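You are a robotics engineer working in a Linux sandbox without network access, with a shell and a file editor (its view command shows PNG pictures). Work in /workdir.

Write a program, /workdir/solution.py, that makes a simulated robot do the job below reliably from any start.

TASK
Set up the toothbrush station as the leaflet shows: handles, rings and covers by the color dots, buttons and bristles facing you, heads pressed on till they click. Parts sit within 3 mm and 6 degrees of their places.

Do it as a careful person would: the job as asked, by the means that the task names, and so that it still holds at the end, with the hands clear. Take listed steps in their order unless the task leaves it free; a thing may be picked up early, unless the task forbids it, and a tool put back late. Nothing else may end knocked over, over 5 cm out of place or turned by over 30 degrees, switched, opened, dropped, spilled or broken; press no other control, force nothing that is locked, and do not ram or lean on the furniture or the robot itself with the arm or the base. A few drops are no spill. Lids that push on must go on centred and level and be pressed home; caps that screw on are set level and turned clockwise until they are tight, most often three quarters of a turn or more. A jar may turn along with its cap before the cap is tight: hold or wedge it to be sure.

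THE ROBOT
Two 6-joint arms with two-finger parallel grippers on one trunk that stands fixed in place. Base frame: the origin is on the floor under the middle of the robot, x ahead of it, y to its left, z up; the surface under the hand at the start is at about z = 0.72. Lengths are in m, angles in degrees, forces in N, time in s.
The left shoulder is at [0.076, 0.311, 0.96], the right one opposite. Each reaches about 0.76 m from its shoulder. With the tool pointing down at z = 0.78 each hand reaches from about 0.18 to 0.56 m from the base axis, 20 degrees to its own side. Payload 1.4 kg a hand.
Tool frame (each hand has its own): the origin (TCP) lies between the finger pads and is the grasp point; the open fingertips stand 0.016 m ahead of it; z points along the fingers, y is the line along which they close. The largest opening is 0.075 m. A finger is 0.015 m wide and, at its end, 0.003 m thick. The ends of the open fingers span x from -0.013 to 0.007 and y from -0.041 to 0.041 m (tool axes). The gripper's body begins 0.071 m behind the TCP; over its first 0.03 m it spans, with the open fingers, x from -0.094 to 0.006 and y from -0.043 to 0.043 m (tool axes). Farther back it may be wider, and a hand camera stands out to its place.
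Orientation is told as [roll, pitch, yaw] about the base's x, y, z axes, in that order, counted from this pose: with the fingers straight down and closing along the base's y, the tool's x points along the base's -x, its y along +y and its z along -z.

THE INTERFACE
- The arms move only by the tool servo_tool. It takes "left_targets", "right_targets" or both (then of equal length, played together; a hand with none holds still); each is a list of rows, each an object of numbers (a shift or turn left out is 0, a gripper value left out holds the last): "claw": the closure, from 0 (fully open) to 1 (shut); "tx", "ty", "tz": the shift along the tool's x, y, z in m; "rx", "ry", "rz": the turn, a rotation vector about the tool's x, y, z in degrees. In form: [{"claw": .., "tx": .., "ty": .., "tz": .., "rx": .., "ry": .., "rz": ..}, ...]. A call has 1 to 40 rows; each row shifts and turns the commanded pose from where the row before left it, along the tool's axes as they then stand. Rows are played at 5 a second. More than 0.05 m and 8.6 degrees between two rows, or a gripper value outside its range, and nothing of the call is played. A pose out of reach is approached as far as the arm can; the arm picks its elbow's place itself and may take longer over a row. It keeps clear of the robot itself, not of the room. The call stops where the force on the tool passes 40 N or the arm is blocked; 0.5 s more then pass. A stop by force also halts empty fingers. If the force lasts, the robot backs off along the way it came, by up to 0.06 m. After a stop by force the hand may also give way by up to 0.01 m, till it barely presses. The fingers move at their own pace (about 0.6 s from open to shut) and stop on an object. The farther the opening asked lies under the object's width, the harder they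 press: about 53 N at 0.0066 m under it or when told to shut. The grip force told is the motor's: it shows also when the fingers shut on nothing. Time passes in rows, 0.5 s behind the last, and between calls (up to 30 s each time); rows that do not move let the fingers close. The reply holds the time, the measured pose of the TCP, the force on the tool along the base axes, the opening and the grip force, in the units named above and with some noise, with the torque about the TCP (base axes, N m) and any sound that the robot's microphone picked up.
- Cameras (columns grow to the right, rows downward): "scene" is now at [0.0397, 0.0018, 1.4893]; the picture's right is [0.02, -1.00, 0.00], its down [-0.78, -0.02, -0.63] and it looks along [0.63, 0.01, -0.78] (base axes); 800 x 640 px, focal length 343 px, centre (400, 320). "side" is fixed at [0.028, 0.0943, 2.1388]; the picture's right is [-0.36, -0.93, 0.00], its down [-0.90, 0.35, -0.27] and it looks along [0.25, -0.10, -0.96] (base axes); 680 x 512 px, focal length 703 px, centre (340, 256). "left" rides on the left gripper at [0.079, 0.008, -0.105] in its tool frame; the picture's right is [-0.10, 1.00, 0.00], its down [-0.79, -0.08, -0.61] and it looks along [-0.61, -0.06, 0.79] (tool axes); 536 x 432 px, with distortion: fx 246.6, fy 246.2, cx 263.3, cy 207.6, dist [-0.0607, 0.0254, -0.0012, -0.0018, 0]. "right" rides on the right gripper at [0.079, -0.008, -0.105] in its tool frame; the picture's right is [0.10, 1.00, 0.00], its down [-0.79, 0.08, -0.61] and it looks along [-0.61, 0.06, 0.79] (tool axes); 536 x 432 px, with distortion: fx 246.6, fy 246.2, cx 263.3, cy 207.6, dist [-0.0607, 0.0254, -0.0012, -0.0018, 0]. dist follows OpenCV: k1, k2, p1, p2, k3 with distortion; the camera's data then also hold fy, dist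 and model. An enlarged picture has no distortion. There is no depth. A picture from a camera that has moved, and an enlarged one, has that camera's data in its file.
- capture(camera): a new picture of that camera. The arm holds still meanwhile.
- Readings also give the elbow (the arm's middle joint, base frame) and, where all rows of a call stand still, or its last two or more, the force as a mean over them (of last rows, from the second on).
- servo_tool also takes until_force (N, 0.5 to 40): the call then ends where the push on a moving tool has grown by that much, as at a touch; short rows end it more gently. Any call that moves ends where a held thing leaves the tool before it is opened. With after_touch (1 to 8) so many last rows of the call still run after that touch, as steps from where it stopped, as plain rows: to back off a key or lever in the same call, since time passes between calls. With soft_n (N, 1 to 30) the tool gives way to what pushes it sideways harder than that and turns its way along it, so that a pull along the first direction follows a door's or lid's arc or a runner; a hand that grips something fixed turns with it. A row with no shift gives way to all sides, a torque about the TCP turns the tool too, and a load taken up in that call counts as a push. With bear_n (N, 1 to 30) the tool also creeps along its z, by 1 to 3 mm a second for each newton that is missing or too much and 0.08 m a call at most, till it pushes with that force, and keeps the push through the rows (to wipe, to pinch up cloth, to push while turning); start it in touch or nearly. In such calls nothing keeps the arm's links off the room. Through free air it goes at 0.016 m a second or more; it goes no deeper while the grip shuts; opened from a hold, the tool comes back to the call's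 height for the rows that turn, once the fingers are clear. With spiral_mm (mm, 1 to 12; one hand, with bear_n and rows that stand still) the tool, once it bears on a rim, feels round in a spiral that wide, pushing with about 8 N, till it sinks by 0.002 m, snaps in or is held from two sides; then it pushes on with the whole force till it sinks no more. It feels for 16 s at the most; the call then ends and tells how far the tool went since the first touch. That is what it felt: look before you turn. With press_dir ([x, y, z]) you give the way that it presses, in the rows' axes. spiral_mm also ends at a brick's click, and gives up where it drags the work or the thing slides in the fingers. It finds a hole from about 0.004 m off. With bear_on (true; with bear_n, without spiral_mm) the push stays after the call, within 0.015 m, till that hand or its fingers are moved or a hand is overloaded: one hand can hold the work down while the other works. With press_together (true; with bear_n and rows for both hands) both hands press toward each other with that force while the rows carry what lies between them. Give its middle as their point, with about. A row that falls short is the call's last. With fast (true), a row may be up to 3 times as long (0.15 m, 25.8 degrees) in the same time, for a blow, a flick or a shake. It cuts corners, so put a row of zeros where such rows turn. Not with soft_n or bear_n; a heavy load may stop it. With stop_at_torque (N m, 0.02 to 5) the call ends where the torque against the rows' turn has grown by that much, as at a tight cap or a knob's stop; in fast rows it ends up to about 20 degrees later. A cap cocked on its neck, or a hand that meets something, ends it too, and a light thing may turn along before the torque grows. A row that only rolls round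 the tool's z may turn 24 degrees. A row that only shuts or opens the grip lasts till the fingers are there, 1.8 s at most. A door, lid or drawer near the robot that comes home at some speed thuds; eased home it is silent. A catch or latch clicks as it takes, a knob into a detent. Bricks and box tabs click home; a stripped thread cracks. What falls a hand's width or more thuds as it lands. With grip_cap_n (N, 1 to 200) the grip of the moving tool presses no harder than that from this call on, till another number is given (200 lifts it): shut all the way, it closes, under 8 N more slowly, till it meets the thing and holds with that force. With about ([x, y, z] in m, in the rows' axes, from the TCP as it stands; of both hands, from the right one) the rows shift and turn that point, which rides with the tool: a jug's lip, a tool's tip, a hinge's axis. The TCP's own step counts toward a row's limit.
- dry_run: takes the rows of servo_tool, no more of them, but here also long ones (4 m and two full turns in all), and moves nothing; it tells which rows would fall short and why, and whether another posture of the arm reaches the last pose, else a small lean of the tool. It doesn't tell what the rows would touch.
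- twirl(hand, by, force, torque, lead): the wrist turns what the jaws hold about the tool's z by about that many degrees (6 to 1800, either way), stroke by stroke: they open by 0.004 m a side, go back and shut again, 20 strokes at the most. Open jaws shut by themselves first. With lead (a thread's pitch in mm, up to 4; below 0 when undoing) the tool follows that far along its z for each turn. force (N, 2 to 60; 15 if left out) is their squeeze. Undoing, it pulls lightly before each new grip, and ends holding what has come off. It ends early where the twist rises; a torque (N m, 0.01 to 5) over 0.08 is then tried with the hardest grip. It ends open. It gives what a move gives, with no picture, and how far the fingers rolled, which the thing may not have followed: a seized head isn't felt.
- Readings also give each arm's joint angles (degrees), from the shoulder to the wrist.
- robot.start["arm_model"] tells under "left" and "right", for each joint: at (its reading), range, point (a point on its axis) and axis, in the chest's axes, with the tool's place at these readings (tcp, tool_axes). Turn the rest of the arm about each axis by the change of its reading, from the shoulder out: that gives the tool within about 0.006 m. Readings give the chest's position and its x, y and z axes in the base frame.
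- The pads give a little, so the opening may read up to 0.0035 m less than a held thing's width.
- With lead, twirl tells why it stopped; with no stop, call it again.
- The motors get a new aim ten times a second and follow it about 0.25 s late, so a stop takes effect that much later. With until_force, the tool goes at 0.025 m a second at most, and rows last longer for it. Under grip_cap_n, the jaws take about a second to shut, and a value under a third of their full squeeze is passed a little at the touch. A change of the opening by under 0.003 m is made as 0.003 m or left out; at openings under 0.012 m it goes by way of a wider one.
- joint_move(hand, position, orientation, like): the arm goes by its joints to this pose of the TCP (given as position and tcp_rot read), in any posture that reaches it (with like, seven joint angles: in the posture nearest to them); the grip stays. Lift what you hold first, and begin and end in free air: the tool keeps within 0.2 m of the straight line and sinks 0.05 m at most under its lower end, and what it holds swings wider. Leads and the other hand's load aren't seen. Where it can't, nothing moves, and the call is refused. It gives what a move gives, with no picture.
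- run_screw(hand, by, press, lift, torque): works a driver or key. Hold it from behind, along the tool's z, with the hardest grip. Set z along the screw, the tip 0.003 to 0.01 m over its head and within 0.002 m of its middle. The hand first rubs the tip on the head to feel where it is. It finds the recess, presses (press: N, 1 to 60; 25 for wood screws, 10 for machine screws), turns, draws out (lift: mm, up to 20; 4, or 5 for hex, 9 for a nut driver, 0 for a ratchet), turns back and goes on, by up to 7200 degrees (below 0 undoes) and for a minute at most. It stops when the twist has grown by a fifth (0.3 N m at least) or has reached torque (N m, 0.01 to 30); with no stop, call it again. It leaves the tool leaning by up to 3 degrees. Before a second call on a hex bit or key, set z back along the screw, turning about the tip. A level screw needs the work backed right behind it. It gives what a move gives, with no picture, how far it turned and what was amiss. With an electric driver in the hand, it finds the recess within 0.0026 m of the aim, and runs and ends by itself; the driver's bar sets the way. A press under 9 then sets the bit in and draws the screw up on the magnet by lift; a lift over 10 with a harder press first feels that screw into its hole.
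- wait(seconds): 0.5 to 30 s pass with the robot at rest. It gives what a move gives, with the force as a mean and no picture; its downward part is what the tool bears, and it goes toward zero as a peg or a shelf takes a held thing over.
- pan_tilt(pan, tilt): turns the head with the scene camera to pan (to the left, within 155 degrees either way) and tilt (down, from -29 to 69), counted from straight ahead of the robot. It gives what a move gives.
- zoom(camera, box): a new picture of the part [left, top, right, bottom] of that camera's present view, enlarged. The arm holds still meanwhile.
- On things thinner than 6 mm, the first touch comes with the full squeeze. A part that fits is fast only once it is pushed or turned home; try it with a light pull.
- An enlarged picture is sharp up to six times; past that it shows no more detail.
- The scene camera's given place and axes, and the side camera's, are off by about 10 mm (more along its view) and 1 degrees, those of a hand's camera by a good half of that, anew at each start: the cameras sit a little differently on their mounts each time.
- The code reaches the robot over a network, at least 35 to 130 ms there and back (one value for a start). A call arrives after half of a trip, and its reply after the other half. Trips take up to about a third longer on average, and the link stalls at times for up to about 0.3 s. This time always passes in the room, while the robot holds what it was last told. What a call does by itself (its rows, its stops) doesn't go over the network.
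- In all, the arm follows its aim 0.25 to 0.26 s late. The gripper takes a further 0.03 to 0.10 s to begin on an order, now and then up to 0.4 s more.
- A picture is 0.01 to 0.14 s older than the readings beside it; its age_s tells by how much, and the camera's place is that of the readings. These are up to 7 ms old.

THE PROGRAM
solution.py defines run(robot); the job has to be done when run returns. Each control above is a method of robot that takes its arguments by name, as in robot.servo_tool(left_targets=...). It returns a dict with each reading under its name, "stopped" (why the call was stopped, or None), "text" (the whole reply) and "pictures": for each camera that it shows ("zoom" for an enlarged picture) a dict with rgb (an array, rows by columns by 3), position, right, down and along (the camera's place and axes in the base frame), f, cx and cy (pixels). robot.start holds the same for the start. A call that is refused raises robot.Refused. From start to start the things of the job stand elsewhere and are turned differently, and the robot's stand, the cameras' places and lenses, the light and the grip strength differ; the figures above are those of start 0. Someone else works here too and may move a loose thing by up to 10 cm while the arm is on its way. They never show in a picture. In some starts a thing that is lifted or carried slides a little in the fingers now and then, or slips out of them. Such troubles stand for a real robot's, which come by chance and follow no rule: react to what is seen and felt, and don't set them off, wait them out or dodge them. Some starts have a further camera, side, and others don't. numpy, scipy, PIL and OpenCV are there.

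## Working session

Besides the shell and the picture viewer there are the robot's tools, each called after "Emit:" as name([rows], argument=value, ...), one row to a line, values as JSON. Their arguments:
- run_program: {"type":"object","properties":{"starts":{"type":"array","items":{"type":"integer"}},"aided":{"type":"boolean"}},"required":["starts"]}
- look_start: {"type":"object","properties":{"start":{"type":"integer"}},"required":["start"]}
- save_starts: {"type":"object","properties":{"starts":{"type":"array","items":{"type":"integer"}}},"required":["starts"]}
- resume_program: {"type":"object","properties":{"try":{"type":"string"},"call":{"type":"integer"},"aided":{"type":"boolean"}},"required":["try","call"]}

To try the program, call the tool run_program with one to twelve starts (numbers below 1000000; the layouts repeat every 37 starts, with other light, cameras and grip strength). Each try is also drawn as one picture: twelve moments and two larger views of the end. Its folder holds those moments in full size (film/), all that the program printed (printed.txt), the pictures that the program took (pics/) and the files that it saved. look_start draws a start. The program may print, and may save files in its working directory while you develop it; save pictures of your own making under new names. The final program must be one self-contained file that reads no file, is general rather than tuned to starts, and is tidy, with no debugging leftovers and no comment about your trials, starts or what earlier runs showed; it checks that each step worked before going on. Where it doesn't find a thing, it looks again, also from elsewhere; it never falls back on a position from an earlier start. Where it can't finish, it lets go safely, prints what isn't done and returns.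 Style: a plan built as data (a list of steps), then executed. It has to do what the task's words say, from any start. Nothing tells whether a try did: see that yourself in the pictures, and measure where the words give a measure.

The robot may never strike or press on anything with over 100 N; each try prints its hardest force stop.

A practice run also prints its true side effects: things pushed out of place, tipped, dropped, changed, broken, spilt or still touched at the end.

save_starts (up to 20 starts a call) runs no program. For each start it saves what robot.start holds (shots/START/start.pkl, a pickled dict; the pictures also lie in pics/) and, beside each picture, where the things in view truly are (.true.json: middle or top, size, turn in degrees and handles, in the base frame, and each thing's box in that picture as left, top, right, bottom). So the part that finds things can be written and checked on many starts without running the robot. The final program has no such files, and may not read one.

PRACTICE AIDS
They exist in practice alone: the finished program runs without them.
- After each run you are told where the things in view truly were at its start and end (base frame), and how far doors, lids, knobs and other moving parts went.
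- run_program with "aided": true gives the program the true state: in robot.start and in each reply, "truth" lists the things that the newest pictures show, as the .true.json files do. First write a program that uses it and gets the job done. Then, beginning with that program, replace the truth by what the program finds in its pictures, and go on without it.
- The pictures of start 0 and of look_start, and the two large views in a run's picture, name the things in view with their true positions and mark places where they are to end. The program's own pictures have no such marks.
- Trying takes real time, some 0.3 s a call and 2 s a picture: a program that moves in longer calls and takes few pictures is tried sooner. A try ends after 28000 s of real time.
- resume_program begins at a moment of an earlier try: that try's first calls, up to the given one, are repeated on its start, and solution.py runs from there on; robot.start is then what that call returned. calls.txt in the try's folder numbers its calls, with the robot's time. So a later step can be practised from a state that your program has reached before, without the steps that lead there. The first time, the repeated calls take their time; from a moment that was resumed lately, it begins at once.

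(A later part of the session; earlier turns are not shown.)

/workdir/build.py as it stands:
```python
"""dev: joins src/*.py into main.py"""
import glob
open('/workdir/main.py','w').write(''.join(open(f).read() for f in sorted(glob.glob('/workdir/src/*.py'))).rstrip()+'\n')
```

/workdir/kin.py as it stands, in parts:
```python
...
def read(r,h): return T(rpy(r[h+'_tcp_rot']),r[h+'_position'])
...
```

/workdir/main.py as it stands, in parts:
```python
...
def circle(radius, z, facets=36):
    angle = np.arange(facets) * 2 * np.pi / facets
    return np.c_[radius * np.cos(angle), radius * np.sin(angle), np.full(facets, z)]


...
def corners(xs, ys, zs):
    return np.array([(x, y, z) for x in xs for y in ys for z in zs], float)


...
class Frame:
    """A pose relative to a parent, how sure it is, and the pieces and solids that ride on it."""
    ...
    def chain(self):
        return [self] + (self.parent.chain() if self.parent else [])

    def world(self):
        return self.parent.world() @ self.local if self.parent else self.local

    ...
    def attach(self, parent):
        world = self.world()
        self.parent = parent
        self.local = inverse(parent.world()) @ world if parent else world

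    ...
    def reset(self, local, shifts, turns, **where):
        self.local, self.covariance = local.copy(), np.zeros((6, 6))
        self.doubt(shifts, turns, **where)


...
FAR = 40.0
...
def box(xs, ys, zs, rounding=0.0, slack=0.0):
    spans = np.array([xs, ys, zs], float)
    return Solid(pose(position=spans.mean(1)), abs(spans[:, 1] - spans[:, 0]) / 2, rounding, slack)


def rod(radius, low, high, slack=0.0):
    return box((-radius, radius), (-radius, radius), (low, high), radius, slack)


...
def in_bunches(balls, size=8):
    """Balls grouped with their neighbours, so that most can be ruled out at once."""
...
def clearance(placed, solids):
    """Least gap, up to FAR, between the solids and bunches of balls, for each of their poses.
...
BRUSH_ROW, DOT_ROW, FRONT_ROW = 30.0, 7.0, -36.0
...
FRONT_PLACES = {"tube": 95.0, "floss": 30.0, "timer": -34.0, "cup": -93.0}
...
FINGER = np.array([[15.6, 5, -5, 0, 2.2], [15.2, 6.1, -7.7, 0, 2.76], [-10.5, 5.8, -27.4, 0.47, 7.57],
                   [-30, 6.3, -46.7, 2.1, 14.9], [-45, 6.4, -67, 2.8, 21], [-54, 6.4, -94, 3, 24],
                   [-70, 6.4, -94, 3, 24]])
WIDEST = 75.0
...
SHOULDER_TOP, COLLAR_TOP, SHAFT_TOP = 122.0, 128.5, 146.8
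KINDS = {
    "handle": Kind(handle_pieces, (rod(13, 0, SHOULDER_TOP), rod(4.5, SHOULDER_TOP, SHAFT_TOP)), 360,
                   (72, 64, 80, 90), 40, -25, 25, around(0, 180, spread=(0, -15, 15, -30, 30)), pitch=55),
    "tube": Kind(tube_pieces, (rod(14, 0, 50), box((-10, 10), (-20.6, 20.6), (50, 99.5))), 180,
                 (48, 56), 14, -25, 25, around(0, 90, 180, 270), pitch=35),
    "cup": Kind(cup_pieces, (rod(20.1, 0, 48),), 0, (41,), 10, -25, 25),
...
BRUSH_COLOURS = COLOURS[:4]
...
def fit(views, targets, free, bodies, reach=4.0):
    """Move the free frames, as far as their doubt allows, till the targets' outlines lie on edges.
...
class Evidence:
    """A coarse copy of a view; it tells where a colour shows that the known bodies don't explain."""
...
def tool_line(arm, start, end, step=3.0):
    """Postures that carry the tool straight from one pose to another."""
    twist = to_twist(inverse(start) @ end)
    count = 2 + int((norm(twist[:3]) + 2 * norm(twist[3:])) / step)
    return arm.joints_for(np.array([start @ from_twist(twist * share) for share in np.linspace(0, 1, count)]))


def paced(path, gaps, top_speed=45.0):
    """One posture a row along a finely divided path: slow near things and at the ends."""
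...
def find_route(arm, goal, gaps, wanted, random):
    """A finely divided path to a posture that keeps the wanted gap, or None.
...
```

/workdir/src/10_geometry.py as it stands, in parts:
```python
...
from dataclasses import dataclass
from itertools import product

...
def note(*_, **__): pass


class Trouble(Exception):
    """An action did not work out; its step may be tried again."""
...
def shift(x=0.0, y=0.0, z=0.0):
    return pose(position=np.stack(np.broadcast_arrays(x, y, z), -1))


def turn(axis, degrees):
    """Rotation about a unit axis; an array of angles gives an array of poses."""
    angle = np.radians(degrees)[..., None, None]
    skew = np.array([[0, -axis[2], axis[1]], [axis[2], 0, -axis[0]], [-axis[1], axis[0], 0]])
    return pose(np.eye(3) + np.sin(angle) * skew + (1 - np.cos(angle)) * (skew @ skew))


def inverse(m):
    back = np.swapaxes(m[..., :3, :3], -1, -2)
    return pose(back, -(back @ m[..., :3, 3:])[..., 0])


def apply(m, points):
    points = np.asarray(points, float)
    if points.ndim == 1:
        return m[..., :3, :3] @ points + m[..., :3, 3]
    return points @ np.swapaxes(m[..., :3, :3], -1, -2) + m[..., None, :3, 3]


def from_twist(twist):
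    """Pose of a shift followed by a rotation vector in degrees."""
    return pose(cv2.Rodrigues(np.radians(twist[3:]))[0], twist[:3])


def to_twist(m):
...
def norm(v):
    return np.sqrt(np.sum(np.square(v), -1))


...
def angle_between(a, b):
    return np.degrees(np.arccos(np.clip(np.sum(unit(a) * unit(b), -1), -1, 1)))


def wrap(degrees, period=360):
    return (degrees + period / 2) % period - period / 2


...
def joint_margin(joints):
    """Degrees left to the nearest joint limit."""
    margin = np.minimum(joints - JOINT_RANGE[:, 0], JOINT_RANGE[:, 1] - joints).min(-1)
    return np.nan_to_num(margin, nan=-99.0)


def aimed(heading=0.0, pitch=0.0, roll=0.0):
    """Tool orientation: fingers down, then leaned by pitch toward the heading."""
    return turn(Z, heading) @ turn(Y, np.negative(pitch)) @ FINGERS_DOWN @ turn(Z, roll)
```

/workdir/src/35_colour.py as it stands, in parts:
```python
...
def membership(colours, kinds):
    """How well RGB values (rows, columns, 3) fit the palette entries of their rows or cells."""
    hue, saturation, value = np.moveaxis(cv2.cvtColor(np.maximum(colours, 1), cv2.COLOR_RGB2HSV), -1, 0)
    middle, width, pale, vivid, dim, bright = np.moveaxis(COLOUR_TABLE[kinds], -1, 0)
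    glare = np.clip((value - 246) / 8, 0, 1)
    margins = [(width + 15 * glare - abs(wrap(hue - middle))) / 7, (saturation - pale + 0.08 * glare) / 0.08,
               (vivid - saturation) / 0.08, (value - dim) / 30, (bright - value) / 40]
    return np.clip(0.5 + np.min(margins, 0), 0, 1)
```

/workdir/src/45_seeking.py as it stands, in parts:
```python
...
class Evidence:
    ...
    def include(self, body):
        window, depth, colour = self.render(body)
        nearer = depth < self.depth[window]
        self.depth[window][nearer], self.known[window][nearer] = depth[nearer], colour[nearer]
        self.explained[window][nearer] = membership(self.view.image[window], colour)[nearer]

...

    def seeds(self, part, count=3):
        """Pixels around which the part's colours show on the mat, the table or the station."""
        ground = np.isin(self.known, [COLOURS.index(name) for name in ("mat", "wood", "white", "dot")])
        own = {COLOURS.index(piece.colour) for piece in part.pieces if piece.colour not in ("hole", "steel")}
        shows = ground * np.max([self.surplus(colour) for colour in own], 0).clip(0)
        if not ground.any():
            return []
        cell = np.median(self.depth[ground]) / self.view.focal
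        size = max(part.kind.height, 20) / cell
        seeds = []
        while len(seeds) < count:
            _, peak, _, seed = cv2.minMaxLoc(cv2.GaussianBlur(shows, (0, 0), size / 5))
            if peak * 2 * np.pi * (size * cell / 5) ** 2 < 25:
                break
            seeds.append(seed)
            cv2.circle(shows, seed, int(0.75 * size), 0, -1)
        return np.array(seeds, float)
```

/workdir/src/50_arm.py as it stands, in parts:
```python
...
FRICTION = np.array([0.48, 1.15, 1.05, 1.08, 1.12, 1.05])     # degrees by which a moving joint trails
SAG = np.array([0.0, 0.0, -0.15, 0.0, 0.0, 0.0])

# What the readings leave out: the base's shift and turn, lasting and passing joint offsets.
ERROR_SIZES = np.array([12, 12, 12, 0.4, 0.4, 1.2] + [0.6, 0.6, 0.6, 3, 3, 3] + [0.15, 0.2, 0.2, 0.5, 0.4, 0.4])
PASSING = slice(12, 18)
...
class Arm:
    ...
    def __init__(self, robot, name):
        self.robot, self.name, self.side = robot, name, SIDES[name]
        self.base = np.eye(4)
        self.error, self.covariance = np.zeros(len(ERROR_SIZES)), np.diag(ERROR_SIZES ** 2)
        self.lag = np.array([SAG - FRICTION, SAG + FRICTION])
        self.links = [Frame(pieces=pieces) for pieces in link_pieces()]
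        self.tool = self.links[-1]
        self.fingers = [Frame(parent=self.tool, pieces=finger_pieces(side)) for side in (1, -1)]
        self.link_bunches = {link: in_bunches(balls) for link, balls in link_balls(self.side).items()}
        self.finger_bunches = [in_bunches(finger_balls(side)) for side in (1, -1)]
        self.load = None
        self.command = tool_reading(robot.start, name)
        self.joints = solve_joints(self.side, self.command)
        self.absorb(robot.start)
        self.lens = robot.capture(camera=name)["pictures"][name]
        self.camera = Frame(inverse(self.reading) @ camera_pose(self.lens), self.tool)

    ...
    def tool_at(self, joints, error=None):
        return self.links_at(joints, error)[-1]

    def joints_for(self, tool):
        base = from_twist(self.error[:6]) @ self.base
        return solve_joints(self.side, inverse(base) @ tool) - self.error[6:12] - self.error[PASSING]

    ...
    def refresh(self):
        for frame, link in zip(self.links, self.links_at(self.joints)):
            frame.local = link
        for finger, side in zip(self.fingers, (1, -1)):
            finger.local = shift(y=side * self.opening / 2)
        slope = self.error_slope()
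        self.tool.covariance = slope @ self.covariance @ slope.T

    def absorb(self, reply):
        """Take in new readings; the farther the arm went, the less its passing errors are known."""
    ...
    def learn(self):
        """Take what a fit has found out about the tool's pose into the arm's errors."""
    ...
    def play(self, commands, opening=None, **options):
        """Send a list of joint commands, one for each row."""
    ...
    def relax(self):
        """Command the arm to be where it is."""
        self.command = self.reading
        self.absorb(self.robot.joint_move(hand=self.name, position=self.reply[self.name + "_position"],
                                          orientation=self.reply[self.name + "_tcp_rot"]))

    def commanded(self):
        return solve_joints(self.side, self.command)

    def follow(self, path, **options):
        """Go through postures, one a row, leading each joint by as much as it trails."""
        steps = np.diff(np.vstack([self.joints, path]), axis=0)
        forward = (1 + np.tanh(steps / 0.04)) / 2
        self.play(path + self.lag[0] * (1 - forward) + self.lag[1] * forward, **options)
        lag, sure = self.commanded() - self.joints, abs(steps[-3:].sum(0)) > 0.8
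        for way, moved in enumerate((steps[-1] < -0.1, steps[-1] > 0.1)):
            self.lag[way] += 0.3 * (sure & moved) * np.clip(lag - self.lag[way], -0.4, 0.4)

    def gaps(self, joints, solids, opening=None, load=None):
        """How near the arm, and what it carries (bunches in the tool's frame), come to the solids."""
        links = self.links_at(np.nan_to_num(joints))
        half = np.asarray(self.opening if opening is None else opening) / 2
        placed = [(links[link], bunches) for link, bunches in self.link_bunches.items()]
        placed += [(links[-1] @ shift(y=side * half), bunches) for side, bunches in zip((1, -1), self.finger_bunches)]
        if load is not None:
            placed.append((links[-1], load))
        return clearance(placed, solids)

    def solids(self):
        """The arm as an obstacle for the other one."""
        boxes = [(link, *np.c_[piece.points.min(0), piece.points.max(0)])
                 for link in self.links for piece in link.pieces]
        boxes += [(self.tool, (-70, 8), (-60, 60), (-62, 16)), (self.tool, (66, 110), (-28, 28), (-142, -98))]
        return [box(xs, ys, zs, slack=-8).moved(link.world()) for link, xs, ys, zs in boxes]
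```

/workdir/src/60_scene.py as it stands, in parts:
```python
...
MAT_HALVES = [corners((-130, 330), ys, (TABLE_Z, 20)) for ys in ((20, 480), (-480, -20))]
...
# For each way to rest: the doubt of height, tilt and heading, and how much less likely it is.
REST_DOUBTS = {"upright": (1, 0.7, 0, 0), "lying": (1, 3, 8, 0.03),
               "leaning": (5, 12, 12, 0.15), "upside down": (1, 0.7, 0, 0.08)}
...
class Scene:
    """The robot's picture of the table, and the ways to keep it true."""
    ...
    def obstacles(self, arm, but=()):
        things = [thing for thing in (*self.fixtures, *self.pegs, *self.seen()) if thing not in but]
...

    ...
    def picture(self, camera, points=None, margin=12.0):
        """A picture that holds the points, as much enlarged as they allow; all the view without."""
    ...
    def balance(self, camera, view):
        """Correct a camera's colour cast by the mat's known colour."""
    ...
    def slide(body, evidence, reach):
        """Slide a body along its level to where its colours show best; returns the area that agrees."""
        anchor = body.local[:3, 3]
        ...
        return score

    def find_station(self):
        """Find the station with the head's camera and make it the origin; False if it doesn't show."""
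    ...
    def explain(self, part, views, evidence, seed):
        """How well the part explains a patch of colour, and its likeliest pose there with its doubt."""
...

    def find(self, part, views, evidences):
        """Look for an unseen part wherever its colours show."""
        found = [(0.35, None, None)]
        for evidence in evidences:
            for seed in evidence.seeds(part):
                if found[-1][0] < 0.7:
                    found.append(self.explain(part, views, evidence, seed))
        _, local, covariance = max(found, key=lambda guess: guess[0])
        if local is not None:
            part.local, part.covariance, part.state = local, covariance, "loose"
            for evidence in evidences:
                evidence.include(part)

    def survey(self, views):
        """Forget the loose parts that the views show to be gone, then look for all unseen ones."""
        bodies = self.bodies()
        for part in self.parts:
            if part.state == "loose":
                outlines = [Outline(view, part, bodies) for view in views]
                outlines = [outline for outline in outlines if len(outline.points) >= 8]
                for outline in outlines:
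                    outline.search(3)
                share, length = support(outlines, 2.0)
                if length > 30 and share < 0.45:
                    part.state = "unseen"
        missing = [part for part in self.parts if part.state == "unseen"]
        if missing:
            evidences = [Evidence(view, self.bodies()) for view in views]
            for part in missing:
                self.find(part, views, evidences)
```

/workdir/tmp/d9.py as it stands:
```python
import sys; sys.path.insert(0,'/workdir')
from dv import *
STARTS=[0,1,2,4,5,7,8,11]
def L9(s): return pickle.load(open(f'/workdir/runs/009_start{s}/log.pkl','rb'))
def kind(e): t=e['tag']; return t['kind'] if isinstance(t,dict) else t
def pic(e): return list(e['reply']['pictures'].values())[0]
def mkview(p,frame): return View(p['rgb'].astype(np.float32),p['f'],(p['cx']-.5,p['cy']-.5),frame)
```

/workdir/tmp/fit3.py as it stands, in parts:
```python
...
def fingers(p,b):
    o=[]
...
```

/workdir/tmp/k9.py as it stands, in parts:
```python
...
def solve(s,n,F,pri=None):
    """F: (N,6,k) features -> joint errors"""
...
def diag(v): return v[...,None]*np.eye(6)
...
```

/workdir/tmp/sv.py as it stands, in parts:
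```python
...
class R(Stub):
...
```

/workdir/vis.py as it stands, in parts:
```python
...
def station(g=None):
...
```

```bash
cd /workdir/tmp; V="blue cover,tube,head" python sv.py 1 8 | sed 's/head \[[^]]*\]; //g; s/{.*}//' | cut -c1-100; python -c "
import cv2,numpy as np
i=cv2.imread('a.png'); cv2.imwrite('a.png',np.hstack([i[100:500,250:650],i[840:1240,250:650],cv2.resize(i[750:950,1150:1350],None,fx=2,fy=2)]))"
```

```text
== 1 True base err [4.6 0.2 3.4 0.  0.  0.2]  leaflet [232.  -0. -42.  -0.  -2.  -0.] [0.95 0.99 1.0

    the tube upright 0.72 224.33 0.82 1.52 0.72 
    the tube leaning 0.26 147.9 0.5 0.72 0.03 
    the blue cover upright 1.0 104.99 0.97 1.01 1.0 
    the blue cover lying 0.67 109.2 0.89 0.98 0.63 
    the blue cover leaning 0.57 110.59 0.88 0.96 0.39 
    the blue cover upside down 0.67 160.71 0.56 0.59 0.31 
    the head lying 0.13 72.2 0.51 1.04 0.08 
    the head leaning 0.19 62.23 0.51 0.88 0.01 
    the head upside down 0.2 41.44 0.51 0.53 0.03 
    the head lying 0.12 80.68 0.48 1.06 0.07 
    the head leaning 0.14 56.68 0.47 0.77 -0.05 
    the head upside down 0.28 40.63 0.48 0.52 0.06 
    the head upright 0.86 136.96 0.78 1.04 0.86 
    the head upside down 0.54 112.05 0.48 0.59 0.24 
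    the head lying 0.13 72.2 0.51 1.04 0.08 
    the head leaning 0.19 62.23 0.51 0.88 0.01 
    the head upside down 0.2 41.44 0.51 0.53 0.03 
    the head lying 0.12 80.68 0.48 1.06 0.07 
    the head leaning 0.14 56.68 0.47 0.77 -0.05 
    the head upside down 0.28 40.63 0.48 0.52 0.06 
    the head lying 0.13 72.2 0.42 1.09 0.06 
    the head leaning 0.16 59.59 0.33 0.62 -0.06 
    the head upright 0.91 139.74 0.84 0.98 0.89 
    the head lying 0.63 152.52 0.38 0.57 0.33 
    the head lying 0.13 72.2 0.51 1.04 0.08 
    the head leaning 0.19 62.23 0.51 0.88 0.01 
    the head upside down 0.2 41.44 0.51 0.53 0.03 
    the head lying 0.12 80.68 0.48 1.06 0.07 
    the head leaning 0.14 56.68 0.47 0.77 -0.05 
    the head upside down 0.28 40.63 0.48 0.52 0.06 
    the head lying 0.13 72.2 0.42 1.09 0.06 
    the head leaning 0.16 59.59 0.33 0.62 -0.06 
    the head upright 0.87 138.37 0.84 1.02 0.87 
    the head lying 0.54 150.89 0.3 0.5 0.24 
    the head lying 0.13 72.2 0.51 1.04 0.08 
    the head leaning 0.19 62.23 0.51 0.88 0.01 
    the head upside down 0.2 41.44 0.51 0.53 0.03 
    the head lying 0.12 80.68 0.48 1.06 0.07 
    the head leaning 0.14 56.68 0.47 0.77 -0.05 
    the head upside down 0.28 40.63 0.48 0.52 0.06 
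    the head lying 0.13 72.2 0.42 1.09 0.06 
    the head leaning 0.16 59.59 0.33 0.62 -0.06 
    the head lying 0.11 86.88 0.23 1.13 0.01 
    the head leaning 0.23 52.71 0.23 0.76 -0.06 
    the head upside down 0.13 42.64 0.23 0.56 -0.03 
    the head lying 0.08 101.19 0.22 1.52 -0.0 
    the head leaning 0.22 51.43 0.23 0.8 -0.07 t 0.7 10.1 OFF the blue handle [ 0.6 -0.3 -0.5] 90 90
    the head lying 0.13 72.2 0.51 1.04 0.08 
    the head leaning 0.19 62.23 0.51 0.88 0.01 
    the head upside down 0.2 41.44 0.51 0.53 0.03 
    the head lying 0.12 80.68 0.48 1.06 0.07 
    the head leaning 0.14 56.68 0.47 0.77 -0.05 
    the head upside down 0.28 40.63 0.48 0.52 0.06 
    the head lying 0.13 72.2 0.42 1.09 0.06 
    the head leaning 0.16 59.59 0.33 0.62 -0.06 
    the head lying 0.11 86.88 0.23 1.13 0.01 
    the head leaning 0.23 52.71 0.23 0.76 -0.06 
    the head upside down 0.13 42.64 0.23 0.56 -0.03 
    the head lying 0.08 101.19 0.22 1.52 -0.0 
    the head leaning 0.22 51.43 0.23 0.8 -0.07 again 1.3 ['the head']
== 8 True base err [-12.4   2.1  14.8   0.    0.    0.5]  leaflet [234.   1. -42.  -0.   0.  -0.] [1

    the tube lying 0.44 209.89 0.06 1.75 0.01 
    the blue cover leaning 0.15 74.82 0.15 1.3 -0.11 
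    the blue cover upright 0.79 107.2 0.89 1.0 0.78 
    the blue cover lying 0.83 108.11 0.87 0.99 0.8 
    the blue cover leaning 0.4 109.52 0.81 0.87 0.2 
    the blue cover upside down 0.55 161.0 0.53 0.59 0.24 
    the head upright 0.89 150.85 0.79 0.99 0.89 
    the head upright 0.92 149.67 0.78 1.03 0.92 
    the head lying 0.69 147.58 0.44 0.7 0.45 
    the head upright 0.94 148.78 0.78 1.03 0.94 
    the head lying 0.65 141.21 0.52 0.79 0.48 
    the head upside down 0.57 133.89 0.5 0.63 0.27 
    the head upright 0.95 147.78 0.8 0.99 0.95 t 0.6 8.9 OFF the blue handle [ 0.5 -0.2 -0.3] 90 90 
```

View /workdir/tmp/a.png

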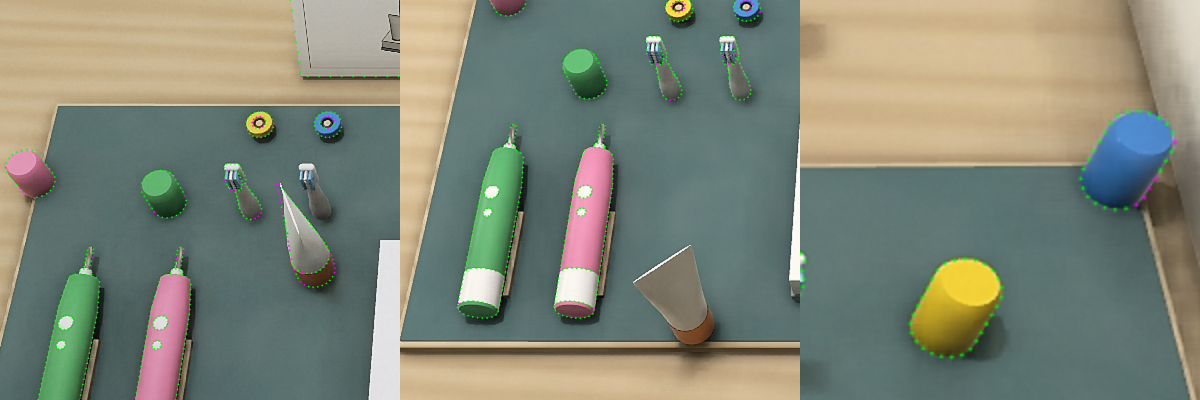

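```bash
cd /workdir && python - <<'E'
p='src/35_colour.py'; s=open(p).read()
s=s.replace('''    margins = [(width + 15''','''    warmth = (width > 180) * np.clip(2 - abs(wrap(hue - 32)) / 20, 0, 1)
    saturation = saturation * (1 - 0.45 * warmth)
    margins = [(width + 15''').replace('''    """How well RGB values (rows, columns, 3) fit the palette entries of their rows or cells."""''','''    """How well RGB values (rows, columns, 3) fit the palette entries of their rows or cells.

    Glare shifts the hue of colours, and light from the wooden table warms neutral ones.
    """''')
open(p,'w').write(s)
p='src/45_seeking.py'; s=open(p).read()
s=s.replace("def seeds(self, part, count=3):","def seeds(self, part, count):")
open(p,'w').write(s)
p='src/60_scene.py'; s=open(p).read()
a=s.index("    def find(self, part"); b=s.index("    def survey")
s=s[:a]+'''    def find(self, alike, views, evidences):
        """Look for unseen parts that look alike, wherever their colours show."""
        found = []
        for evidence in evidences:
            for seed in evidence.seeds(alike[0], 2 + 2 * len(alike)):
                merit, local, covariance = self.explain(alike[0], views, evidence, seed)
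                if merit > 0.35:
                    found.append((merit, local, covariance))
                if len(alike) == 1 and merit > 0.7:
                    break
        taken = []
        for _, local, covariance in sorted(found, key=lambda guess: -guess[0]):
            middle = apply(local, Z * alike[0].kind.height / 2)
            if len(taken) < len(alike) and all(norm(part.middle() - middle) > 20 for part in taken):
                part = alike[len(taken)]
                part.local, part.covariance, part.state = local, covariance, "loose"
                taken.append(part)
                for evidence in evidences:
                    evidence.include(part)

'''+s[b:]
s=s.replace('''            for part in missing:
                self.find(part, views, evidences)
''','''            for _, alike in groupby(missing, str):
                self.find(list(alike), views, evidences)
''').replace('"lying": (1, 3, 8, 0.03)','"lying": (1, 3, 8, 0.08)')
open(p,'w').write(s)
p='src/10_geometry.py'; s=open(p).read()
s=s.replace("import product","import groupby, product")
open(p,'w').write(s)
E
python build.py; cd tmp; python sv.py | sed 's/head \[[^]]*\]; //g; s/{.*}//; s/OFF the blue handle[^;]*;//' | grep -v ==
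```

```text
t 0.5 13.3  again 0.1 []
t 0.7 14.9  OFF the tube [ 0.5 -0.6  0.8] 1 0 7; again 0.1 []
t 0.8 12.8  OFF the tube [-0.1  0.2  0.8] 0 0 -5; again 0.1 []
t 0.6 14.8  again 0.1 []
t 0.4 13.5  OFF the tube [ 0.4 -0.5  0.8] 1 0 8; OFF the timer [ 3.2  0.3 -5.2] 49 45 0; again 0.1 []
t 0.6 14.5  OFF the blue cover [ 0.5 -0.2  0.3] 94 90 0; again 0.1 []
t 0.6 12.8  again 0.1 []
t 0.6 14.2  again 0.1 []
```

```bash
cd /workdir && python - <<'E'
p='src/50_arm.py'; s=open(p).read()
s=s.replace('''# What the readings leave out''','''STIFFNESS = np.array([80, 80, 80, 40, 10, 10])          # N m per radian

# A one-row pulse of its command moves a joint by a share of what lies beyond a threshold.
PULSE_THRESHOLDS = np.array([[-0.54, -1.8, -1.6, -1.3, -1.2, -1.0], [0.52, 1.28, 1.1, 1.25, 1.2, 1.1]])
PULSE_SHARE = np.array([0.44, 0.75, 0.63, 0.46, 0.48, 0.53])
PULSE_SCATTER = np.array([0.14, 0.13, 0.13, 0.07, 0.07, 0.07])

# What the readings leave out''')
s=s.replace("[12, 12, 12, 0.4, 0.4, 1.2]","[14, 14, 14, 0.8, 0.8, 1.2]").replace("[0.15, 0.2, 0.2, 0.5, 0.4, 0.4]","[0.25, 0.25, 0.25, 0.5, 0.5, 0.4]")
s=s.replace('''        self.lag = np.array([SAG - FRICTION, SAG + FRICTION])
''','''        self.lag, self.thresholds = np.array([SAG - FRICTION, SAG + FRICTION]), PULSE_THRESHOLDS.copy()
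''').replace("        self.load = None\n","        self.held = None\n")
a=s.index("    def follow(self"); b=s.index("    def gaps(self")
s=s[:a]+'''    def rest(self):
        """Command the middle of the band in which friction holds each joint still."""
        self.play([self.joints + SAG] * 2)

    def grip(self, opening, **options):
        self.play([self.commanded()], opening, **options)

    def follow(self, path):
        """Go through postures, one a row, leading each joint by as much as it trails."""
        steps = np.diff(np.vstack([self.joints, path]), axis=0)
        forward = (1 + np.tanh(steps / 0.04)) / 2
        leading = path + self.lag[0] * (1 - forward) + self.lag[1] * forward
        commands = np.vstack([leading, leading[-1], path[-1] + SAG])
        self.play(np.where(steps.any(0), commands, self.commanded()))
        if self.reply_is_free():
            sure = abs(steps[-4:].sum(0)) > 1.2
            for way, moved in enumerate((steps[-1] < -0.1, steps[-1] > 0.1)):
                self.lag[way] += 0.25 * (sure & moved) * np.clip(path[-1] - self.joints, -0.4, 0.4)

    def nudge(self, change):
        """Move some joints by up to a degree, by a pulse of their command."""
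        before, chosen, ways = self.joints, change != 0, ((change > 0).astype(int), np.arange(6))
        pulse = np.where(chosen, before + self.thresholds[ways] + change / PULSE_SHARE, self.commanded())
        after = np.where(chosen, before + change + SAG, self.commanded())
        self.play([pulse, after, after])
        self.thresholds[ways] += chosen * np.clip(0.35 * (before + change - self.joints) / PULSE_SHARE, -0.25, 0.25)
        self.thresholds = np.clip(self.thresholds, PULSE_THRESHOLDS - 0.8, PULSE_THRESHOLDS + 0.8)

    def motions(self, local):
        """The twist of a frame on the tool, in its own axes, for a degree of each joint."""
        back = inverse(self.tool_at(self.joints) @ local)
        return np.array([to_twist(back @ moved @ local) * 100 for moved in self.tool_at(self.joints + np.eye(6) / 100)]).T

    def settle(self, local, goal, weights, rounds=8):
        """Bring a frame on the tool to a goal, by nudging the joints that spoil least.

        The weights (6x6) turn the frame's offset from the goal into errors that should be about 1.
        """
        for done in range(rounds):
            errors = weights @ to_twist(inverse(goal) @ self.tool.world() @ local)
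            slope, options = weights @ self.motions(local), []
            for chosen in product((0, 1), repeat=6):
                columns = slope * chosen
                change = -np.linalg.solve(columns.T @ columns + 0.7 * np.eye(6), columns.T @ errors)
                left = np.r_[errors + slope @ change, 0.8 * change, (columns * PULSE_SCATTER).ravel()]
                options.append((left @ left, change))
            change = min(options, key=lambda option: option[0])[1]
            note("settle", errors, change)
            if not change.any():
                return done
            self.nudge(change / max(1, abs(change).max()))
        return rounds

    def pushing(self, local, force):
        """The command that makes a frame on the tool push along its own -z with a force."""
        torques = np.degrees(-force * self.motions(local)[2] / 1000)
        return self.joints + SAG + np.degrees(torques / STIFFNESS)

    def load(self):
        if self.held is not None:
            return in_bunches(np.vstack([solid.moved(self.held.local).balls() for solid in self.held.solids]))

'''+s[b:]
s=s.replace("        if self.reply_is_free():\n            sure = abs(steps[-4:].sum(0)) > 1.2\n            for way, moved in enumerate((steps[-1] < -0.1, steps[-1] > 0.1)):\n                self.lag[way] += 0.25 * (sure & moved) * np.clip(path[-1] - self.joints, -0.4, 0.4)\n",
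"        sure = free & (abs(steps[-4:].sum(0)) > 1.2)\n        for way, moved in enumerate((steps[-1] < -0.1, steps[-1] > 0.1)):\n            self.lag[way] += 0.25 * (sure & moved) * np.clip(path[-1] - self.joints, -0.4, 0.4)\n").replace("def follow(self, path):","def follow(self, path, free=False):").replace('''leading each joint by as much as it trails."""''','''leading each joint by as much as it trails.

        How much that is, is learned from the moves that end in free air.
        """''')
s=s.replace('''    def solids(self):''','''    def trunk(self):
        """The robot's own body, as this arm has to keep clear of it."""
        solids = [box((-300, 162), (-424, 424), (500, 853)), box((-300, 110), (-150, 150), (850, 1600))]
        solids += [rod(62, 850, 1000).moved(shift(62, 300 * side)) for side in (1, -1)]
        return [solid.moved(from_twist(self.error[:6]) @ self.base) for solid in solids]

    def solids(self):''')
open(p,'w').write(s)

p='src/60_scene.py'; s=open(p).read()
s=s.rstrip()+'''

    def look(self, arm, parts, points, reach, overhead=False):
        """Correct where the hand and the parts are by a new picture; True if all of them match it."""
        views = [self.picture(camera, points) for camera in [arm.name] + ["scene"] * overhead]
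        free, bodies = [arm.tool, *parts], self.bodies()
        targets = [self.station, *parts, *(part for part in self.parts if part.state == "placed" and part not in parts)]
        before = [(frame.local, frame.covariance) for frame in free]
        for widening in (1, 3):
            shares = fit(views, targets, free, bodies, reach * widening)
            note("look", views, targets, bodies, shares, free, before)
            if all(shares[part][0] > 0.5 for part in parts) and (shares[self.station][0] > 0.5 or shares[self.station][1] < 60):
                arm.learn()
                return True
            for frame, (local, covariance) in zip(free, before):
                frame.local, frame.covariance = local, covariance * 9
        for frame, (_, covariance) in zip(free, before):
            frame.covariance = covariance
        return False

    def calibrate_camera(self, arm):
        """Find how the hand's camera sits on its mount, from pictures of the fingers."""
        shots = []
        for opening in (25, 60):
            arm.grip(opening)
            arm.rest()
            tips = apply(arm.tool.world(), corners((-30, 10), (-45, 45), (-30, 20)))
            shots.append((self.picture(arm.name, tips), [Frame(finger.local, arm.tool, finger.pieces) for finger in arm.fingers]))
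        for reach, doubt in ((14, (7, 0.7)), (3, (3, 0.5))):
            arm.camera.reset(arm.camera.local, *doubt)
            shares = [fit([view], fingers, [arm.camera], fingers + [arm.tool], reach) for view, fingers in shots]
        note("camera", arm, shares)
        if min(share for found in shares for share, _ in found.values()) < 0.35:
            raise Trouble(f"the {arm.name} camera doesn't show its fingers")

    def calibrate_arm(self, arm):
        """Find where the hand is, from a picture of the station."""
        view, marks, bodies = self.picture(arm.name, self.station.points(), 70), [self.station, self.mat], self.bodies()
        guess = Frame(pieces=self.station.pieces + self.mat.pieces)
        self.slide(guess, Evidence(view, arm.fingers), 80)
        arm.tool.local = inverse(guess.local) @ arm.tool.local
        prior = arm.tool.covariance
        for reach in (20, 4):
            arm.tool.covariance = prior
            arm.tool.doubt(3, 0.3)
            shares = fit([view], marks, [arm.tool], bodies, reach)
        note("look", [view], marks, bodies, shares, [arm.tool], [(arm.tool_at(arm.joints), prior)])
        if shares[self.station][0] < 0.6:
            arm.refresh()
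            return False
        arm.tool.doubt(0.3, 0.05)
        arm.learn()
        self.balance(arm.name, view)
        return True


'''
open(p,'w').write(s)
E
cat > src/70_grasps.py <<'E'
# ---------------------------------------------------------------- choosing grasps

PITCHES = np.arange(-100, 101, 10)
FINGERTIP = FINGER[0, 0]
SPARE_OPENING = 17.0
LIFT, HOVER = 30.0, 14.0


def beyond(value, scale):
    """A cost that sets in softly where a value turns positive."""
    return (np.maximum(value, 0) / scale) ** 2


@dataclass
class Grasp:
    arm: Arm
    hold: np.ndarray        # the tool's pose in the part's frame
    opening: float
    cost: float

    def standoff(self, part):
        """How far back along the fingers the hand is clear of the part."""
        balls = np.vstack([solid.moved(inverse(self.hold)).balls() for solid in part.solids])
        between_fingers = balls[abs(balls[:, 0] + 8) < 22 + balls[:, 3]]
        return FINGERTIP + 20 - (between_fingers[:, 2] - between_fingers[:, 3]).min()


def holds_on(kind, arm):
    """Tool poses on a kind of part by manner and side, with their costs and the openings they need."""
    pitch, height, bite = np.array(list(product(PITCHES, kind.holds, kind.bites)), float).T
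    manners = shift(z=height) @ aimed(0, pitch) @ shift(x=3, z=bite - FINGERTIP)
    eye, foot = (manners @ arm.camera.local)[:, :3, 3], inverse(manners @ arm.camera.local)[:, :3, 3]
    costs = (((pitch - kind.pitch) / 25) ** 2).clip(0, 6) + 0.08 * abs(height - kind.holds[0]) + 0.4 * (kind.bites[0] - bite)
    costs += beyond(angle_between(foot, Z) - 28, 5) + beyond(35 - angle_between(eye, Z), 4)
    costs[clearance([(manners, arm.link_bunches[6])], kind.solids) < 5] = np.inf
    sides = turn(Z, kind.sides)
    points = np.vstack([piece.points for piece in kind.pieces("white")])
    openings = np.ptp(sides[:, :3, 1] @ points.T, axis=1) + SPARE_OPENING
    return sides @ manners[:, None], costs[:, None] + np.zeros(len(sides)), openings + np.zeros((len(manners), 1))


def posture_costs(arm, tools):
    joints = arm.joints_for(tools)
    margin = joint_margin(joints)
    costs = beyond(22 - margin, 9) + beyond(62 - joints[..., 2], 6) + (joints[..., 4:] - (90, 0)) ** 2 @ (1e-4, 1e-4)
    return joints, np.where(margin > 4, costs, np.inf)


def pose_costs(arm, tools, leaving, openings, obstacles, costs=0.0):
    """What it costs to have the hand at each pose, and to come and go by those of leaving."""
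    joints, own = posture_costs(arm, tools)
    ways = [posture_costs(arm, way) for way in leaving]
    costs = costs + own + 0.2 * sum(way_costs for _, way_costs in ways)
    for postures in [joints] + [way_joints for way_joints, _ in ways]:
        open_ = np.isfinite(costs)
        if open_.any():
            gaps = arm.gaps(postures[open_], obstacles, np.broadcast_to(openings, costs.shape)[open_])
            costs[open_] += np.where(gaps > 3, (11 / np.maximum(gaps, 3)) ** 2, np.inf)
    return costs


def picking_costs(scene, arm, part, holds, openings, costs):
    tools = part.world() @ holds
    leaving = [tools @ shift(z=-25), tools @ shift(z=-60), shift(z=LIFT) @ tools]
    return pose_costs(arm, tools, leaving, openings, scene.obstacles(arm, part.chain()), costs)


def placing_costs(scene, arm, part, place, tools, openings, costs=0.0):
    leaving = [tools @ shift(z=-40), shift(z=part.kind.gate + HOVER) @ tools]
    return pose_costs(arm, tools, leaving, openings - 5, scene.obstacles(arm, [part] + place.stack), costs)


def choose_grasp(scene, part, place, period):
    """The best way to take a part so that it can be put in its place, turned by any of the periods."""
    apart = np.subtract.outer(part.kind.sides, part.kind.sides)
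    allowed = np.where(apart % (period or 1) == 0, 0, np.inf)
    grasps = []
    for arm in scene.arms:
        holds, costs, openings = holds_on(part.kind, arm)
        picking = picking_costs(scene, arm, part, holds, openings, costs)
        wanted = np.where(np.isfinite(picking[:, :, None] + allowed).any(1), 0, np.inf)
        placing = placing_costs(scene, arm, part, place, place.pose() @ holds, openings, wanted)
        total = picking + (placing[:, None] + allowed).min(2)
        best = np.unravel_index(np.argmin(total), total.shape)
        grasps.append(Grasp(arm, holds[best], min(WIDEST, openings[best]), total[best]))
    return min(grasps, key=lambda grasp: grasp.cost)


def choose_turn(scene, arm, part, place, period):
    """The best of the turns about its axis with which the part in the hand can be put in its place."""
    turns = turn(Z, np.arange(0, 360, period or 10))
    tools = place.pose() @ turns @ inverse(part.local)
    costs = placing_costs(scene, arm, part, place, tools, arm.opening + SPARE_OPENING)
    return turns[np.argmin(costs)] if np.isfinite(costs.min()) else None


E
cat > src/80_job.py <<'E'
# ---------------------------------------------------------------- actions

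STATION_VIEWS = ((-60, 90, 190, -25, 10), (-50, 20, 135, 5, 30), (-20, 130, 150, -55, 20))


@dataclass
class Place:
    """Where a part belongs: a pose on the station or on the last of a stack of parts."""

    local: np.ndarray
    stack: list

    def host(self):
        return self.stack[-1] if self.stack else None

    def pose(self):
        return self.host().world() @ self.local if self.stack else self.local


class Job:
    def __init__(self, robot):
        self.scene = Scene(robot)
        self.random = np.random.default_rng(0)

    # Moving.

    def travel(self, arm, tool, solids=None):
        goal = arm.joints_for(tool)
        if joint_margin(goal) < 1:
            raise Trouble(f"the {arm.name} arm doesn't reach there")
        gaps = partial(arm.gaps, solids=solids or self.scene.obstacles(arm, [arm.held]), load=arm.load())
        for wanted in (28, 18, 10):
            path = find_route(arm, goal, gaps, wanted, self.random)
            if path is not None:
                note("travel", arm, wanted, gaps(path).min())
                return arm.follow(paced(path, gaps(path)), free=True)
        raise Trouble(f"the {arm.name} arm finds no clear way")

    def glide(self, arm, tool, speed=7.0):
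        path = tool_line(arm, arm.tool.world(), tool)
        if joint_margin(path).min() < 0:
            raise Trouble(f"the {arm.name} arm can't go straight there")
        path[0] = arm.joints
        arm.follow(paced(path, np.full(len(path), FAR), speed))

    def park(self, arm, solids=None):
        tool = self.scene.base @ shift(256, 470 * arm.side, 1010) @ aimed(10 * arm.side)
        if norm((tool - arm.tool.world())[:3, 3]) > 40:
            self.travel(arm, tool, solids)

    def prepare(self):
        scene = self.scene
        unknown = [box((0, 900), (-700, 700), (0, 860)), box((490, 900), (-400, 400), (0, 1020))]
        for arm, other in zip(scene.arms, scene.arms[::-1]):
            arm.relax()
            self.park(arm, [solid.moved(scene.base) for solid in unknown] + arm.trunk() + other.solids())
        if not scene.find_station():
            raise Trouble("the station doesn't show")
        scene.survey([scene.picture("scene", half, 0) for half in MAT_HALVES])
        note("parts", scene)
        for arm in scene.arms:
            found = 0
            for x, y, z, heading, pitch in STATION_VIEWS:
                self.travel(arm, shift(x, y * arm.side, z) @ aimed(heading * arm.side, pitch))
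                if not found:
                    scene.calibrate_camera(arm)
                found += scene.calibrate_arm(arm)
            self.park(arm)
            if not found:
                raise Trouble(f"the {arm.name} camera doesn't show the station")

    # Taking.

    def pick(self, part, grasp):
        scene, arm = self.scene, grasp.arm
        self.park(next(other for other in scene.arms if other is not arm))
        arm.grip(grasp.opening)
        back = shift(z=-grasp.standoff(part))
        self.travel(arm, part.world() @ grasp.hold @ back)
        part.doubt((3, 3, 0.5), 0.3)
        if not scene.look(arm, [part], part.points(), 8):
            part.state = "unseen"
            raise Trouble(f"{part} isn't where it was")
        weights = np.diag(1 / np.array([1.5, 1.2, 4, 2, 2, 2]))
        arm.settle(np.eye(4), part.world() @ grasp.hold @ back, weights, 2)
        self.glide(arm, part.world() @ grasp.hold)
        part.doubt((1, 1, 0.2), 0.2)
        if not scene.look(arm, [part], part.points(), 4):
            self.glide(arm, arm.tool.world() @ back)
            part.state = "unseen"
            raise Trouble(f"{part} isn't between the fingers")
        depth = 0.12 * (FINGERTIP + grasp.hold[:3, 2] @ (Z * part.kind.holds[0] - grasp.hold[:3, 3]) * -1) + 0.2
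        weights = np.diag(1 / np.array([1.0, 0.6, np.clip(depth, 0.6, 1.4), 1.5, 1.5, 1.5]))
        arm.settle(np.eye(4), part.world() @ grasp.hold, weights)
        arm.grip(0, grip_cap_n=part.kind.squeeze)
        arm.rest()
        note("gripped", part, arm.opening, arm.reply[arm.name + "_finger_force"])
        part.touched = True
        if arm.opening < 4:
            arm.grip(grasp.opening)
            self.glide(arm, arm.tool.world() @ back)
            part.state = "unseen"
            raise Trouble(f"the fingers shut on nothing instead of {part}")
        part.attach(arm.tool)
        part.state, arm.held = "held", part
        centre = apply(part.local, Z * part.kind.holds[0])
        part.reset(shift(y=-centre[1]) @ part.local, (1.5, 0.7, 1.5), (2, 4, 2), axes=arm.tool.world(),
                   about=Z * part.kind.holds[0])
        part.doubt(0, (0, 0, 4 * bool(part.kind.period)), axes=part.world())
        self.glide(arm, shift(z=LIFT) @ arm.tool.world())
        if not scene.look(arm, [part], part.points(), 5):
            raise Trouble(f"{part} doesn't show in the hand")

    # Setting in.

    def watch(self, arm, part, place, points, slip=0.2):
        """Look at the part in the hand and at its place."""
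        part.doubt((slip, slip / 3, slip), (slip / 2, 1.5 * slip, slip / 2), axes=arm.tool.world(),
                   about=inverse(part.local)[:3, 3])
        for host in place.stack[:1]:
            host.doubt(0.1, (0.2, 0.2, 0.3))
        if not self.scene.look(arm, [part] + place.stack[:1], points, 3 + 2 * slip, overhead=True):
            raise Trouble(f"{part} doesn't show in the hand over its place")

    def line_up(self, arm, part, place, spin, gap=3.0):
        """Bring the part to where a turn of the shoulder alone takes it into the mouth of its place."""
        for attempt in range(5):
            gate = place.pose() @ spin @ shift(z=part.kind.gate)
            arc = arm.motions(part.local)[:3, 1]
            skew = arc[:2] / arc[2]
            weights = np.diag([1 / 0.35, 1 / 0.35, 1 / 1.3, 1 / 0.9, 1 / 0.9, 1.2 * bool(part.kind.period)])
            weights[:2, 2] = -skew / 0.35
            nudges = arm.settle(part.local, gate @ shift(*skew * gap, gap), weights)
            if attempt and not nudges:
                return
            self.watch(arm, part, place, apply(gate, corners((-22, 22), (-22, 22), (-10, 28))))

    def insert(self, arm, part, place):
        kind = part.kind
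        spin = choose_turn(self.scene, arm, part, place, kind.period)
        if spin is None:
            raise Trouble(f"{part} can't be brought to its place as it is held")

        def over(height):
            return place.pose() @ spin @ shift(z=height)

        def offset():
            return to_twist(inverse(over(0)) @ part.world())

        top = SHAFT_TOP - kind.seat if part.sort == "ring" else kind.gate
        self.travel(arm, over(top + HOVER) @ inverse(part.local))
        self.watch(arm, part, place, np.vstack([part.points(), apply(over(kind.gate - 10), circle(25, 0))]), slip=2)
        arm.settle(part.local, over(top + HOVER), np.diag(1 / np.array([0.8, 0.8, 6, 1.5, 1.5, 1.5 if kind.period else 99])), 3)
        for _ in range(4):
            self.glide(arm, over(kind.gate + 5) @ inverse(part.local), 5)
            self.line_up(arm, part, place, spin)
            note("lined up", part, offset() - np.r_[0, 0, kind.gate, 0, 0, 0])
            drop = offset()[2] - kind.gate + 4
            change = -drop / arm.motions(part.local)[2, 1] * np.eye(6)[1]
            arm.follow(np.linspace(arm.joints, arm.joints + change, 4)[1:])
            note("lowered", part, offset() - np.r_[0, 0, kind.gate, 0, 0, 0])
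            self.watch(arm, part, place, apply(over(kind.gate), corners((-22, 22), (-22, 22), (-10, 40))), slip=0.8)
            note("seen", part, offset() - np.r_[0, 0, kind.gate, 0, 0, 0])
            if offset()[2] < kind.gate - 1.2:
                break
        else:
            raise Trouble(f"{part} doesn't go in")
        if part.sort != "ring":
            self.glide(arm, shift(*(over(0) - part.world())[:3, 3]) @ arm.tool.world(), 4)
            note("seated", part, offset(), arm.reply[arm.name + "_contact_force"])
        if part.sort == "head":
            self.press(arm, part)
            note("pressed", part, offset())
        self.let_go(arm, part, place)

    def press(self, arm, part):
        for force in (8, 14, 20, 26, 32):
            arm.play(np.linspace(arm.commanded(), arm.pushing(part.local, force), 5)[1:])
            note("press", force, arm.commanded() - arm.joints, arm.reply[arm.name + "_contact_force"], arm.reply[arm.name + "_torque"], part.world()[:3, 3], arm.reply["text"])
            if "click" in arm.reply["text"]:
                break
        arm.play(np.linspace(arm.commanded(), arm.joints + SAG, 5)[1:])

    def let_go(self, arm, part, place):
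        arm.rest()
        part.attach(place.host())
        part.state, arm.held = "placed", None
        width = arm.opening
        arm.grip(min(WIDEST, width + SPARE_OPENING - 3))
        arm.rest()
        back = Grasp(arm, inverse(part.world()) @ arm.tool.world(), 0, 0).standoff(part)
        self.glide(arm, arm.tool.world() @ shift(z=-back))
        part.reset(part.local, (1, 1, 3), (1.5, 1.5, 2 * bool(part.kind.period)))
        self.scene.look(arm, [part], part.points(), 5, overhead=True)
        note("placed", part, to_twist(inverse(place.pose()) @ part.world()))

    # Steps.

    def part_for(self, step):
        parts = [part for part in self.scene.parts if part.sort == step.sort]
        named = [part for part in parts if part.colour == step.colour]
        if named:
            return named[0]
        free = [part for part in parts if part.colour is None]
        part = min(free, key=lambda part: (part.state == "unseen", abs(part.local[1, 3] - 2.5 * self.scene.dots[step.colour])))
        part.colour = step.colour
        return part

    def place_for(self, step):
        seat = KINDS[step.sort].seat
        if step.sort in FRONT_PLACES:
            return Place(shift(FRONT_ROW, FRONT_PLACES[step.sort], seat), [])
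        if step.sort == "handle":
            return Place(shift(BRUSH_ROW, self.scene.dots[step.colour], seat), [])
        below = ("handle", "ring", "head")[:("handle", "ring", "head", "cover").index(step.sort)]
        stack = [self.part_for(Step(sort, step.colour)) for sort in below]
        return Place(shift(z=seat), stack)

    def do(self, step):
        part, place = self.part_for(step), self.place_for(step)
        if part.state == "unseen":
            for arm in self.scene.arms:
                self.park(arm)
            self.scene.survey([self.scene.picture("scene", half, 0) for half in MAT_HALVES])
        if part.state == "unseen":
            raise Trouble(f"{part} doesn't show")
        if part.state == "loose":
            grasp = choose_grasp(self.scene, part, place, part.kind.period)
            note("grasp", part, grasp)
            if not np.isfinite(grasp.cost):
                raise Trouble(f"no way to take {part}")
            self.pick(part, grasp)
        self.insert(next(arm for arm in self.scene.arms if arm.held is part), part, place)


E
cat > src/90_plan.py <<'E'
# ---------------------------------------------------------------- the plan

@dataclass(frozen=True)
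class Step:
    sort: str
    colour: str = None


PLAN = [Step(sort, colour) for sort in ("handle", "ring", "head", "cover") for colour in BRUSH_COLOURS]
PLAN += [Step("floss"), Step("tube"), Step("cup"), Step("timer")]


def run(robot):
    job = Job(robot)
    job.prepare()
    for step in PLAN:
        job.do(step)
E
python - <<'E'
p='/workdir/src/10_geometry.py'; s=open(p).read()
s=s.replace("from itertools","from functools import partial\nfrom itertools"); open(p,'w').write(s)
p='/workdir/src/80_job.py'; s=open(p).read()
s=s.replace('''    """Where a part belongs: a pose on the station or on the last of a stack of parts."""''','''    """Where a part belongs: a pose on the station, or on the handle at the bottom of a stack of parts."""''').replace("return self.stack[-1] if self.stack else None","return self.stack[0] if self.stack else None")
open(p,'w').write(s)
E
python build.py
cat > tmp/pl.py <<'E'
import sys
exec(open('sv.py').read().split('ims=[]')[0])
def describe(part,g):
    h=g.hold; pitch=np.degrees(np.arctan2(-h[2,0],-h[2,2])); c=apply(h,np.array([-3,0,0.]))
    return '%s cost %.1f pitch %.0f side %.0f tcp z %.0f open %.0f q %s'%(g.arm.name,g.cost,pitch,np.degrees(np.arctan2(-h[0,1],h[1,1])),h[2,3],g.opening,g.arm.joints_for(part.world()@h).round())
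for s in map(int,sys.argv[1:]):
    L=L9(s); r=R(L); J=Job(r); S=J.scene; last=[e for e in L if kind(e)=='head'][0]['reply']
    for a in S.arms: a.absorb(last)
    S.find_station(); S.survey([S.picture('scene',h) for h in MAT_HALVES]); print('==',s)
    for st in PLAN:
        p,pl=J.part_for(st),J.place_for(st); t=time.process_time(); g=choose_grasp(S,p,pl,p.kind.period); t=time.process_time()-t
        o=''
        if np.isfinite(g.cost):
            d=describe(p,g); p.parent=g.arm.tool; p.local=inverse(g.hold); g.arm.opening=g.opening-17; sp=choose_turn(S,g.arm,p,pl,p.kind.period)
            o=g.arm.joints_for(pl.pose()@sp@g.hold).round() if sp is not None else None
        else: d='NONE'
        print(f'{str(p)[4:]:14}',d,o,'%.1fs'%t); p.parent=pl.host(); p.local=pl.local; p.state='placed'
E
cd tmp; python pl.py 5
```

```text
== 5
blue handle    NONE  0.1s
green handle   left cost 8.5 pitch 70 side -0 tcp z 65 open 43 q [-15.  50.  92.  58.  92. -14.] [ 50.  31. 148. -59. 137.  23.] 0.1s
pink handle    NONE  0.0s
yellow handle  right cost 9.6 pitch 70 side -0 tcp z 64 open 43 q [ 2. 49. 94. 56. 89.  0.] [ 55.  33. 140. -51. 139.  25.] 0.1s
blue ring      left cost 2.4 pitch 10 side -0 tcp z 15 open 37 q [ 8. 57. 69. 44. 91.  8.] [25. 23. 99. 48. 91.  5.] 0.1s
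green ring     right cost 2.8 pitch 20 side -0 tcp z 14 open 37 q [15. 51. 82. 27. 95. 14.] [ 49.  46.  63.  51.  86. -11.] 0.1s
pink ring      right cost 2.7 pitch 20 side -0 tcp z 14 open 37 q [21. 55. 75. 31. 97. 19.] [ 43.  35.  82.  44.  84. -16.] 0.1s
yellow ring    left cost 2.7 pitch 20 side -15 tcp z 14 open 37 q [  1.  47.  90.  24.  85. -13.] [ 45.  38.  76.  47.  83. -19.] 0.1s
blue head      left cost 3.5 pitch 20 side -15 tcp z 22 open 31 q [  2.  36. 111.  13.  86. -12.] [ 26.  14. 109.  38.  94.  11.] 0.1s
green head     left cost 2.6 pitch 10 side -45 tcp z 23 open 32 q [ 10.  43.  96.  32.  85. -34.] [ 33.  29.  87.  54.  88. -11.] 0.1s
pink head      right cost 4.0 pitch 20 side 90 tcp z 22 open 32 q [ 21.  47.  89.  37.  71. -70.] [ 42.  38.  73.  55.  75. -47.] 0.1s
yellow head    right cost 2.4 pitch 10 side 15 tcp z 23 open 31 q [17. 46. 90. 34. 90. -0.] [37. 35. 77. 58. 94. 21.] 0.1s
blue cover     right cost 4.1 pitch 40 side -60 tcp z 21 open 42 q [  5.  52.  85.  23. 125.  58.] [ 51.  38.  71.  33.  77. -16.] 0.1s
green cover    left cost 2.3 pitch 20 side -0 tcp z 23 open 42 q [ -7.  37. 109.  14.  88.  -6.] [ 32.  19.  93.  50.  81. -26.] 0.1s
pink cover     left cost 24.6 pitch 80 side -15 tcp z 18 open 42 q [-31.  70.  53.  51.  72.  58.] [ 43.   7. 152. -60.  99.   2.] 0.1s
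yellow cover   right cost 2.1 pitch 20 side -0 tcp z 23 open 42 q [ 8. 43. 96. 20. 93.  6.] [ 37.  24.  86.  51.  85. -13.] 0.1s
floss          NONE  0.1s
tube           left cost 6.5 pitch 60 side -90 tcp z 48 open 45 q [ 30.  20. 150. -12. 147.  64.] [  5.  23. 140.   6.  31. -78.] 0.1s
cup            right cost 6.7 pitch 50 side 75 tcp z 46 open 57 q [ 33.  61.  68.  10.  58. -31.] [ 39.  20. 150. -39.  78. -11.] 0.2s
timer          NONE  0.1s
```

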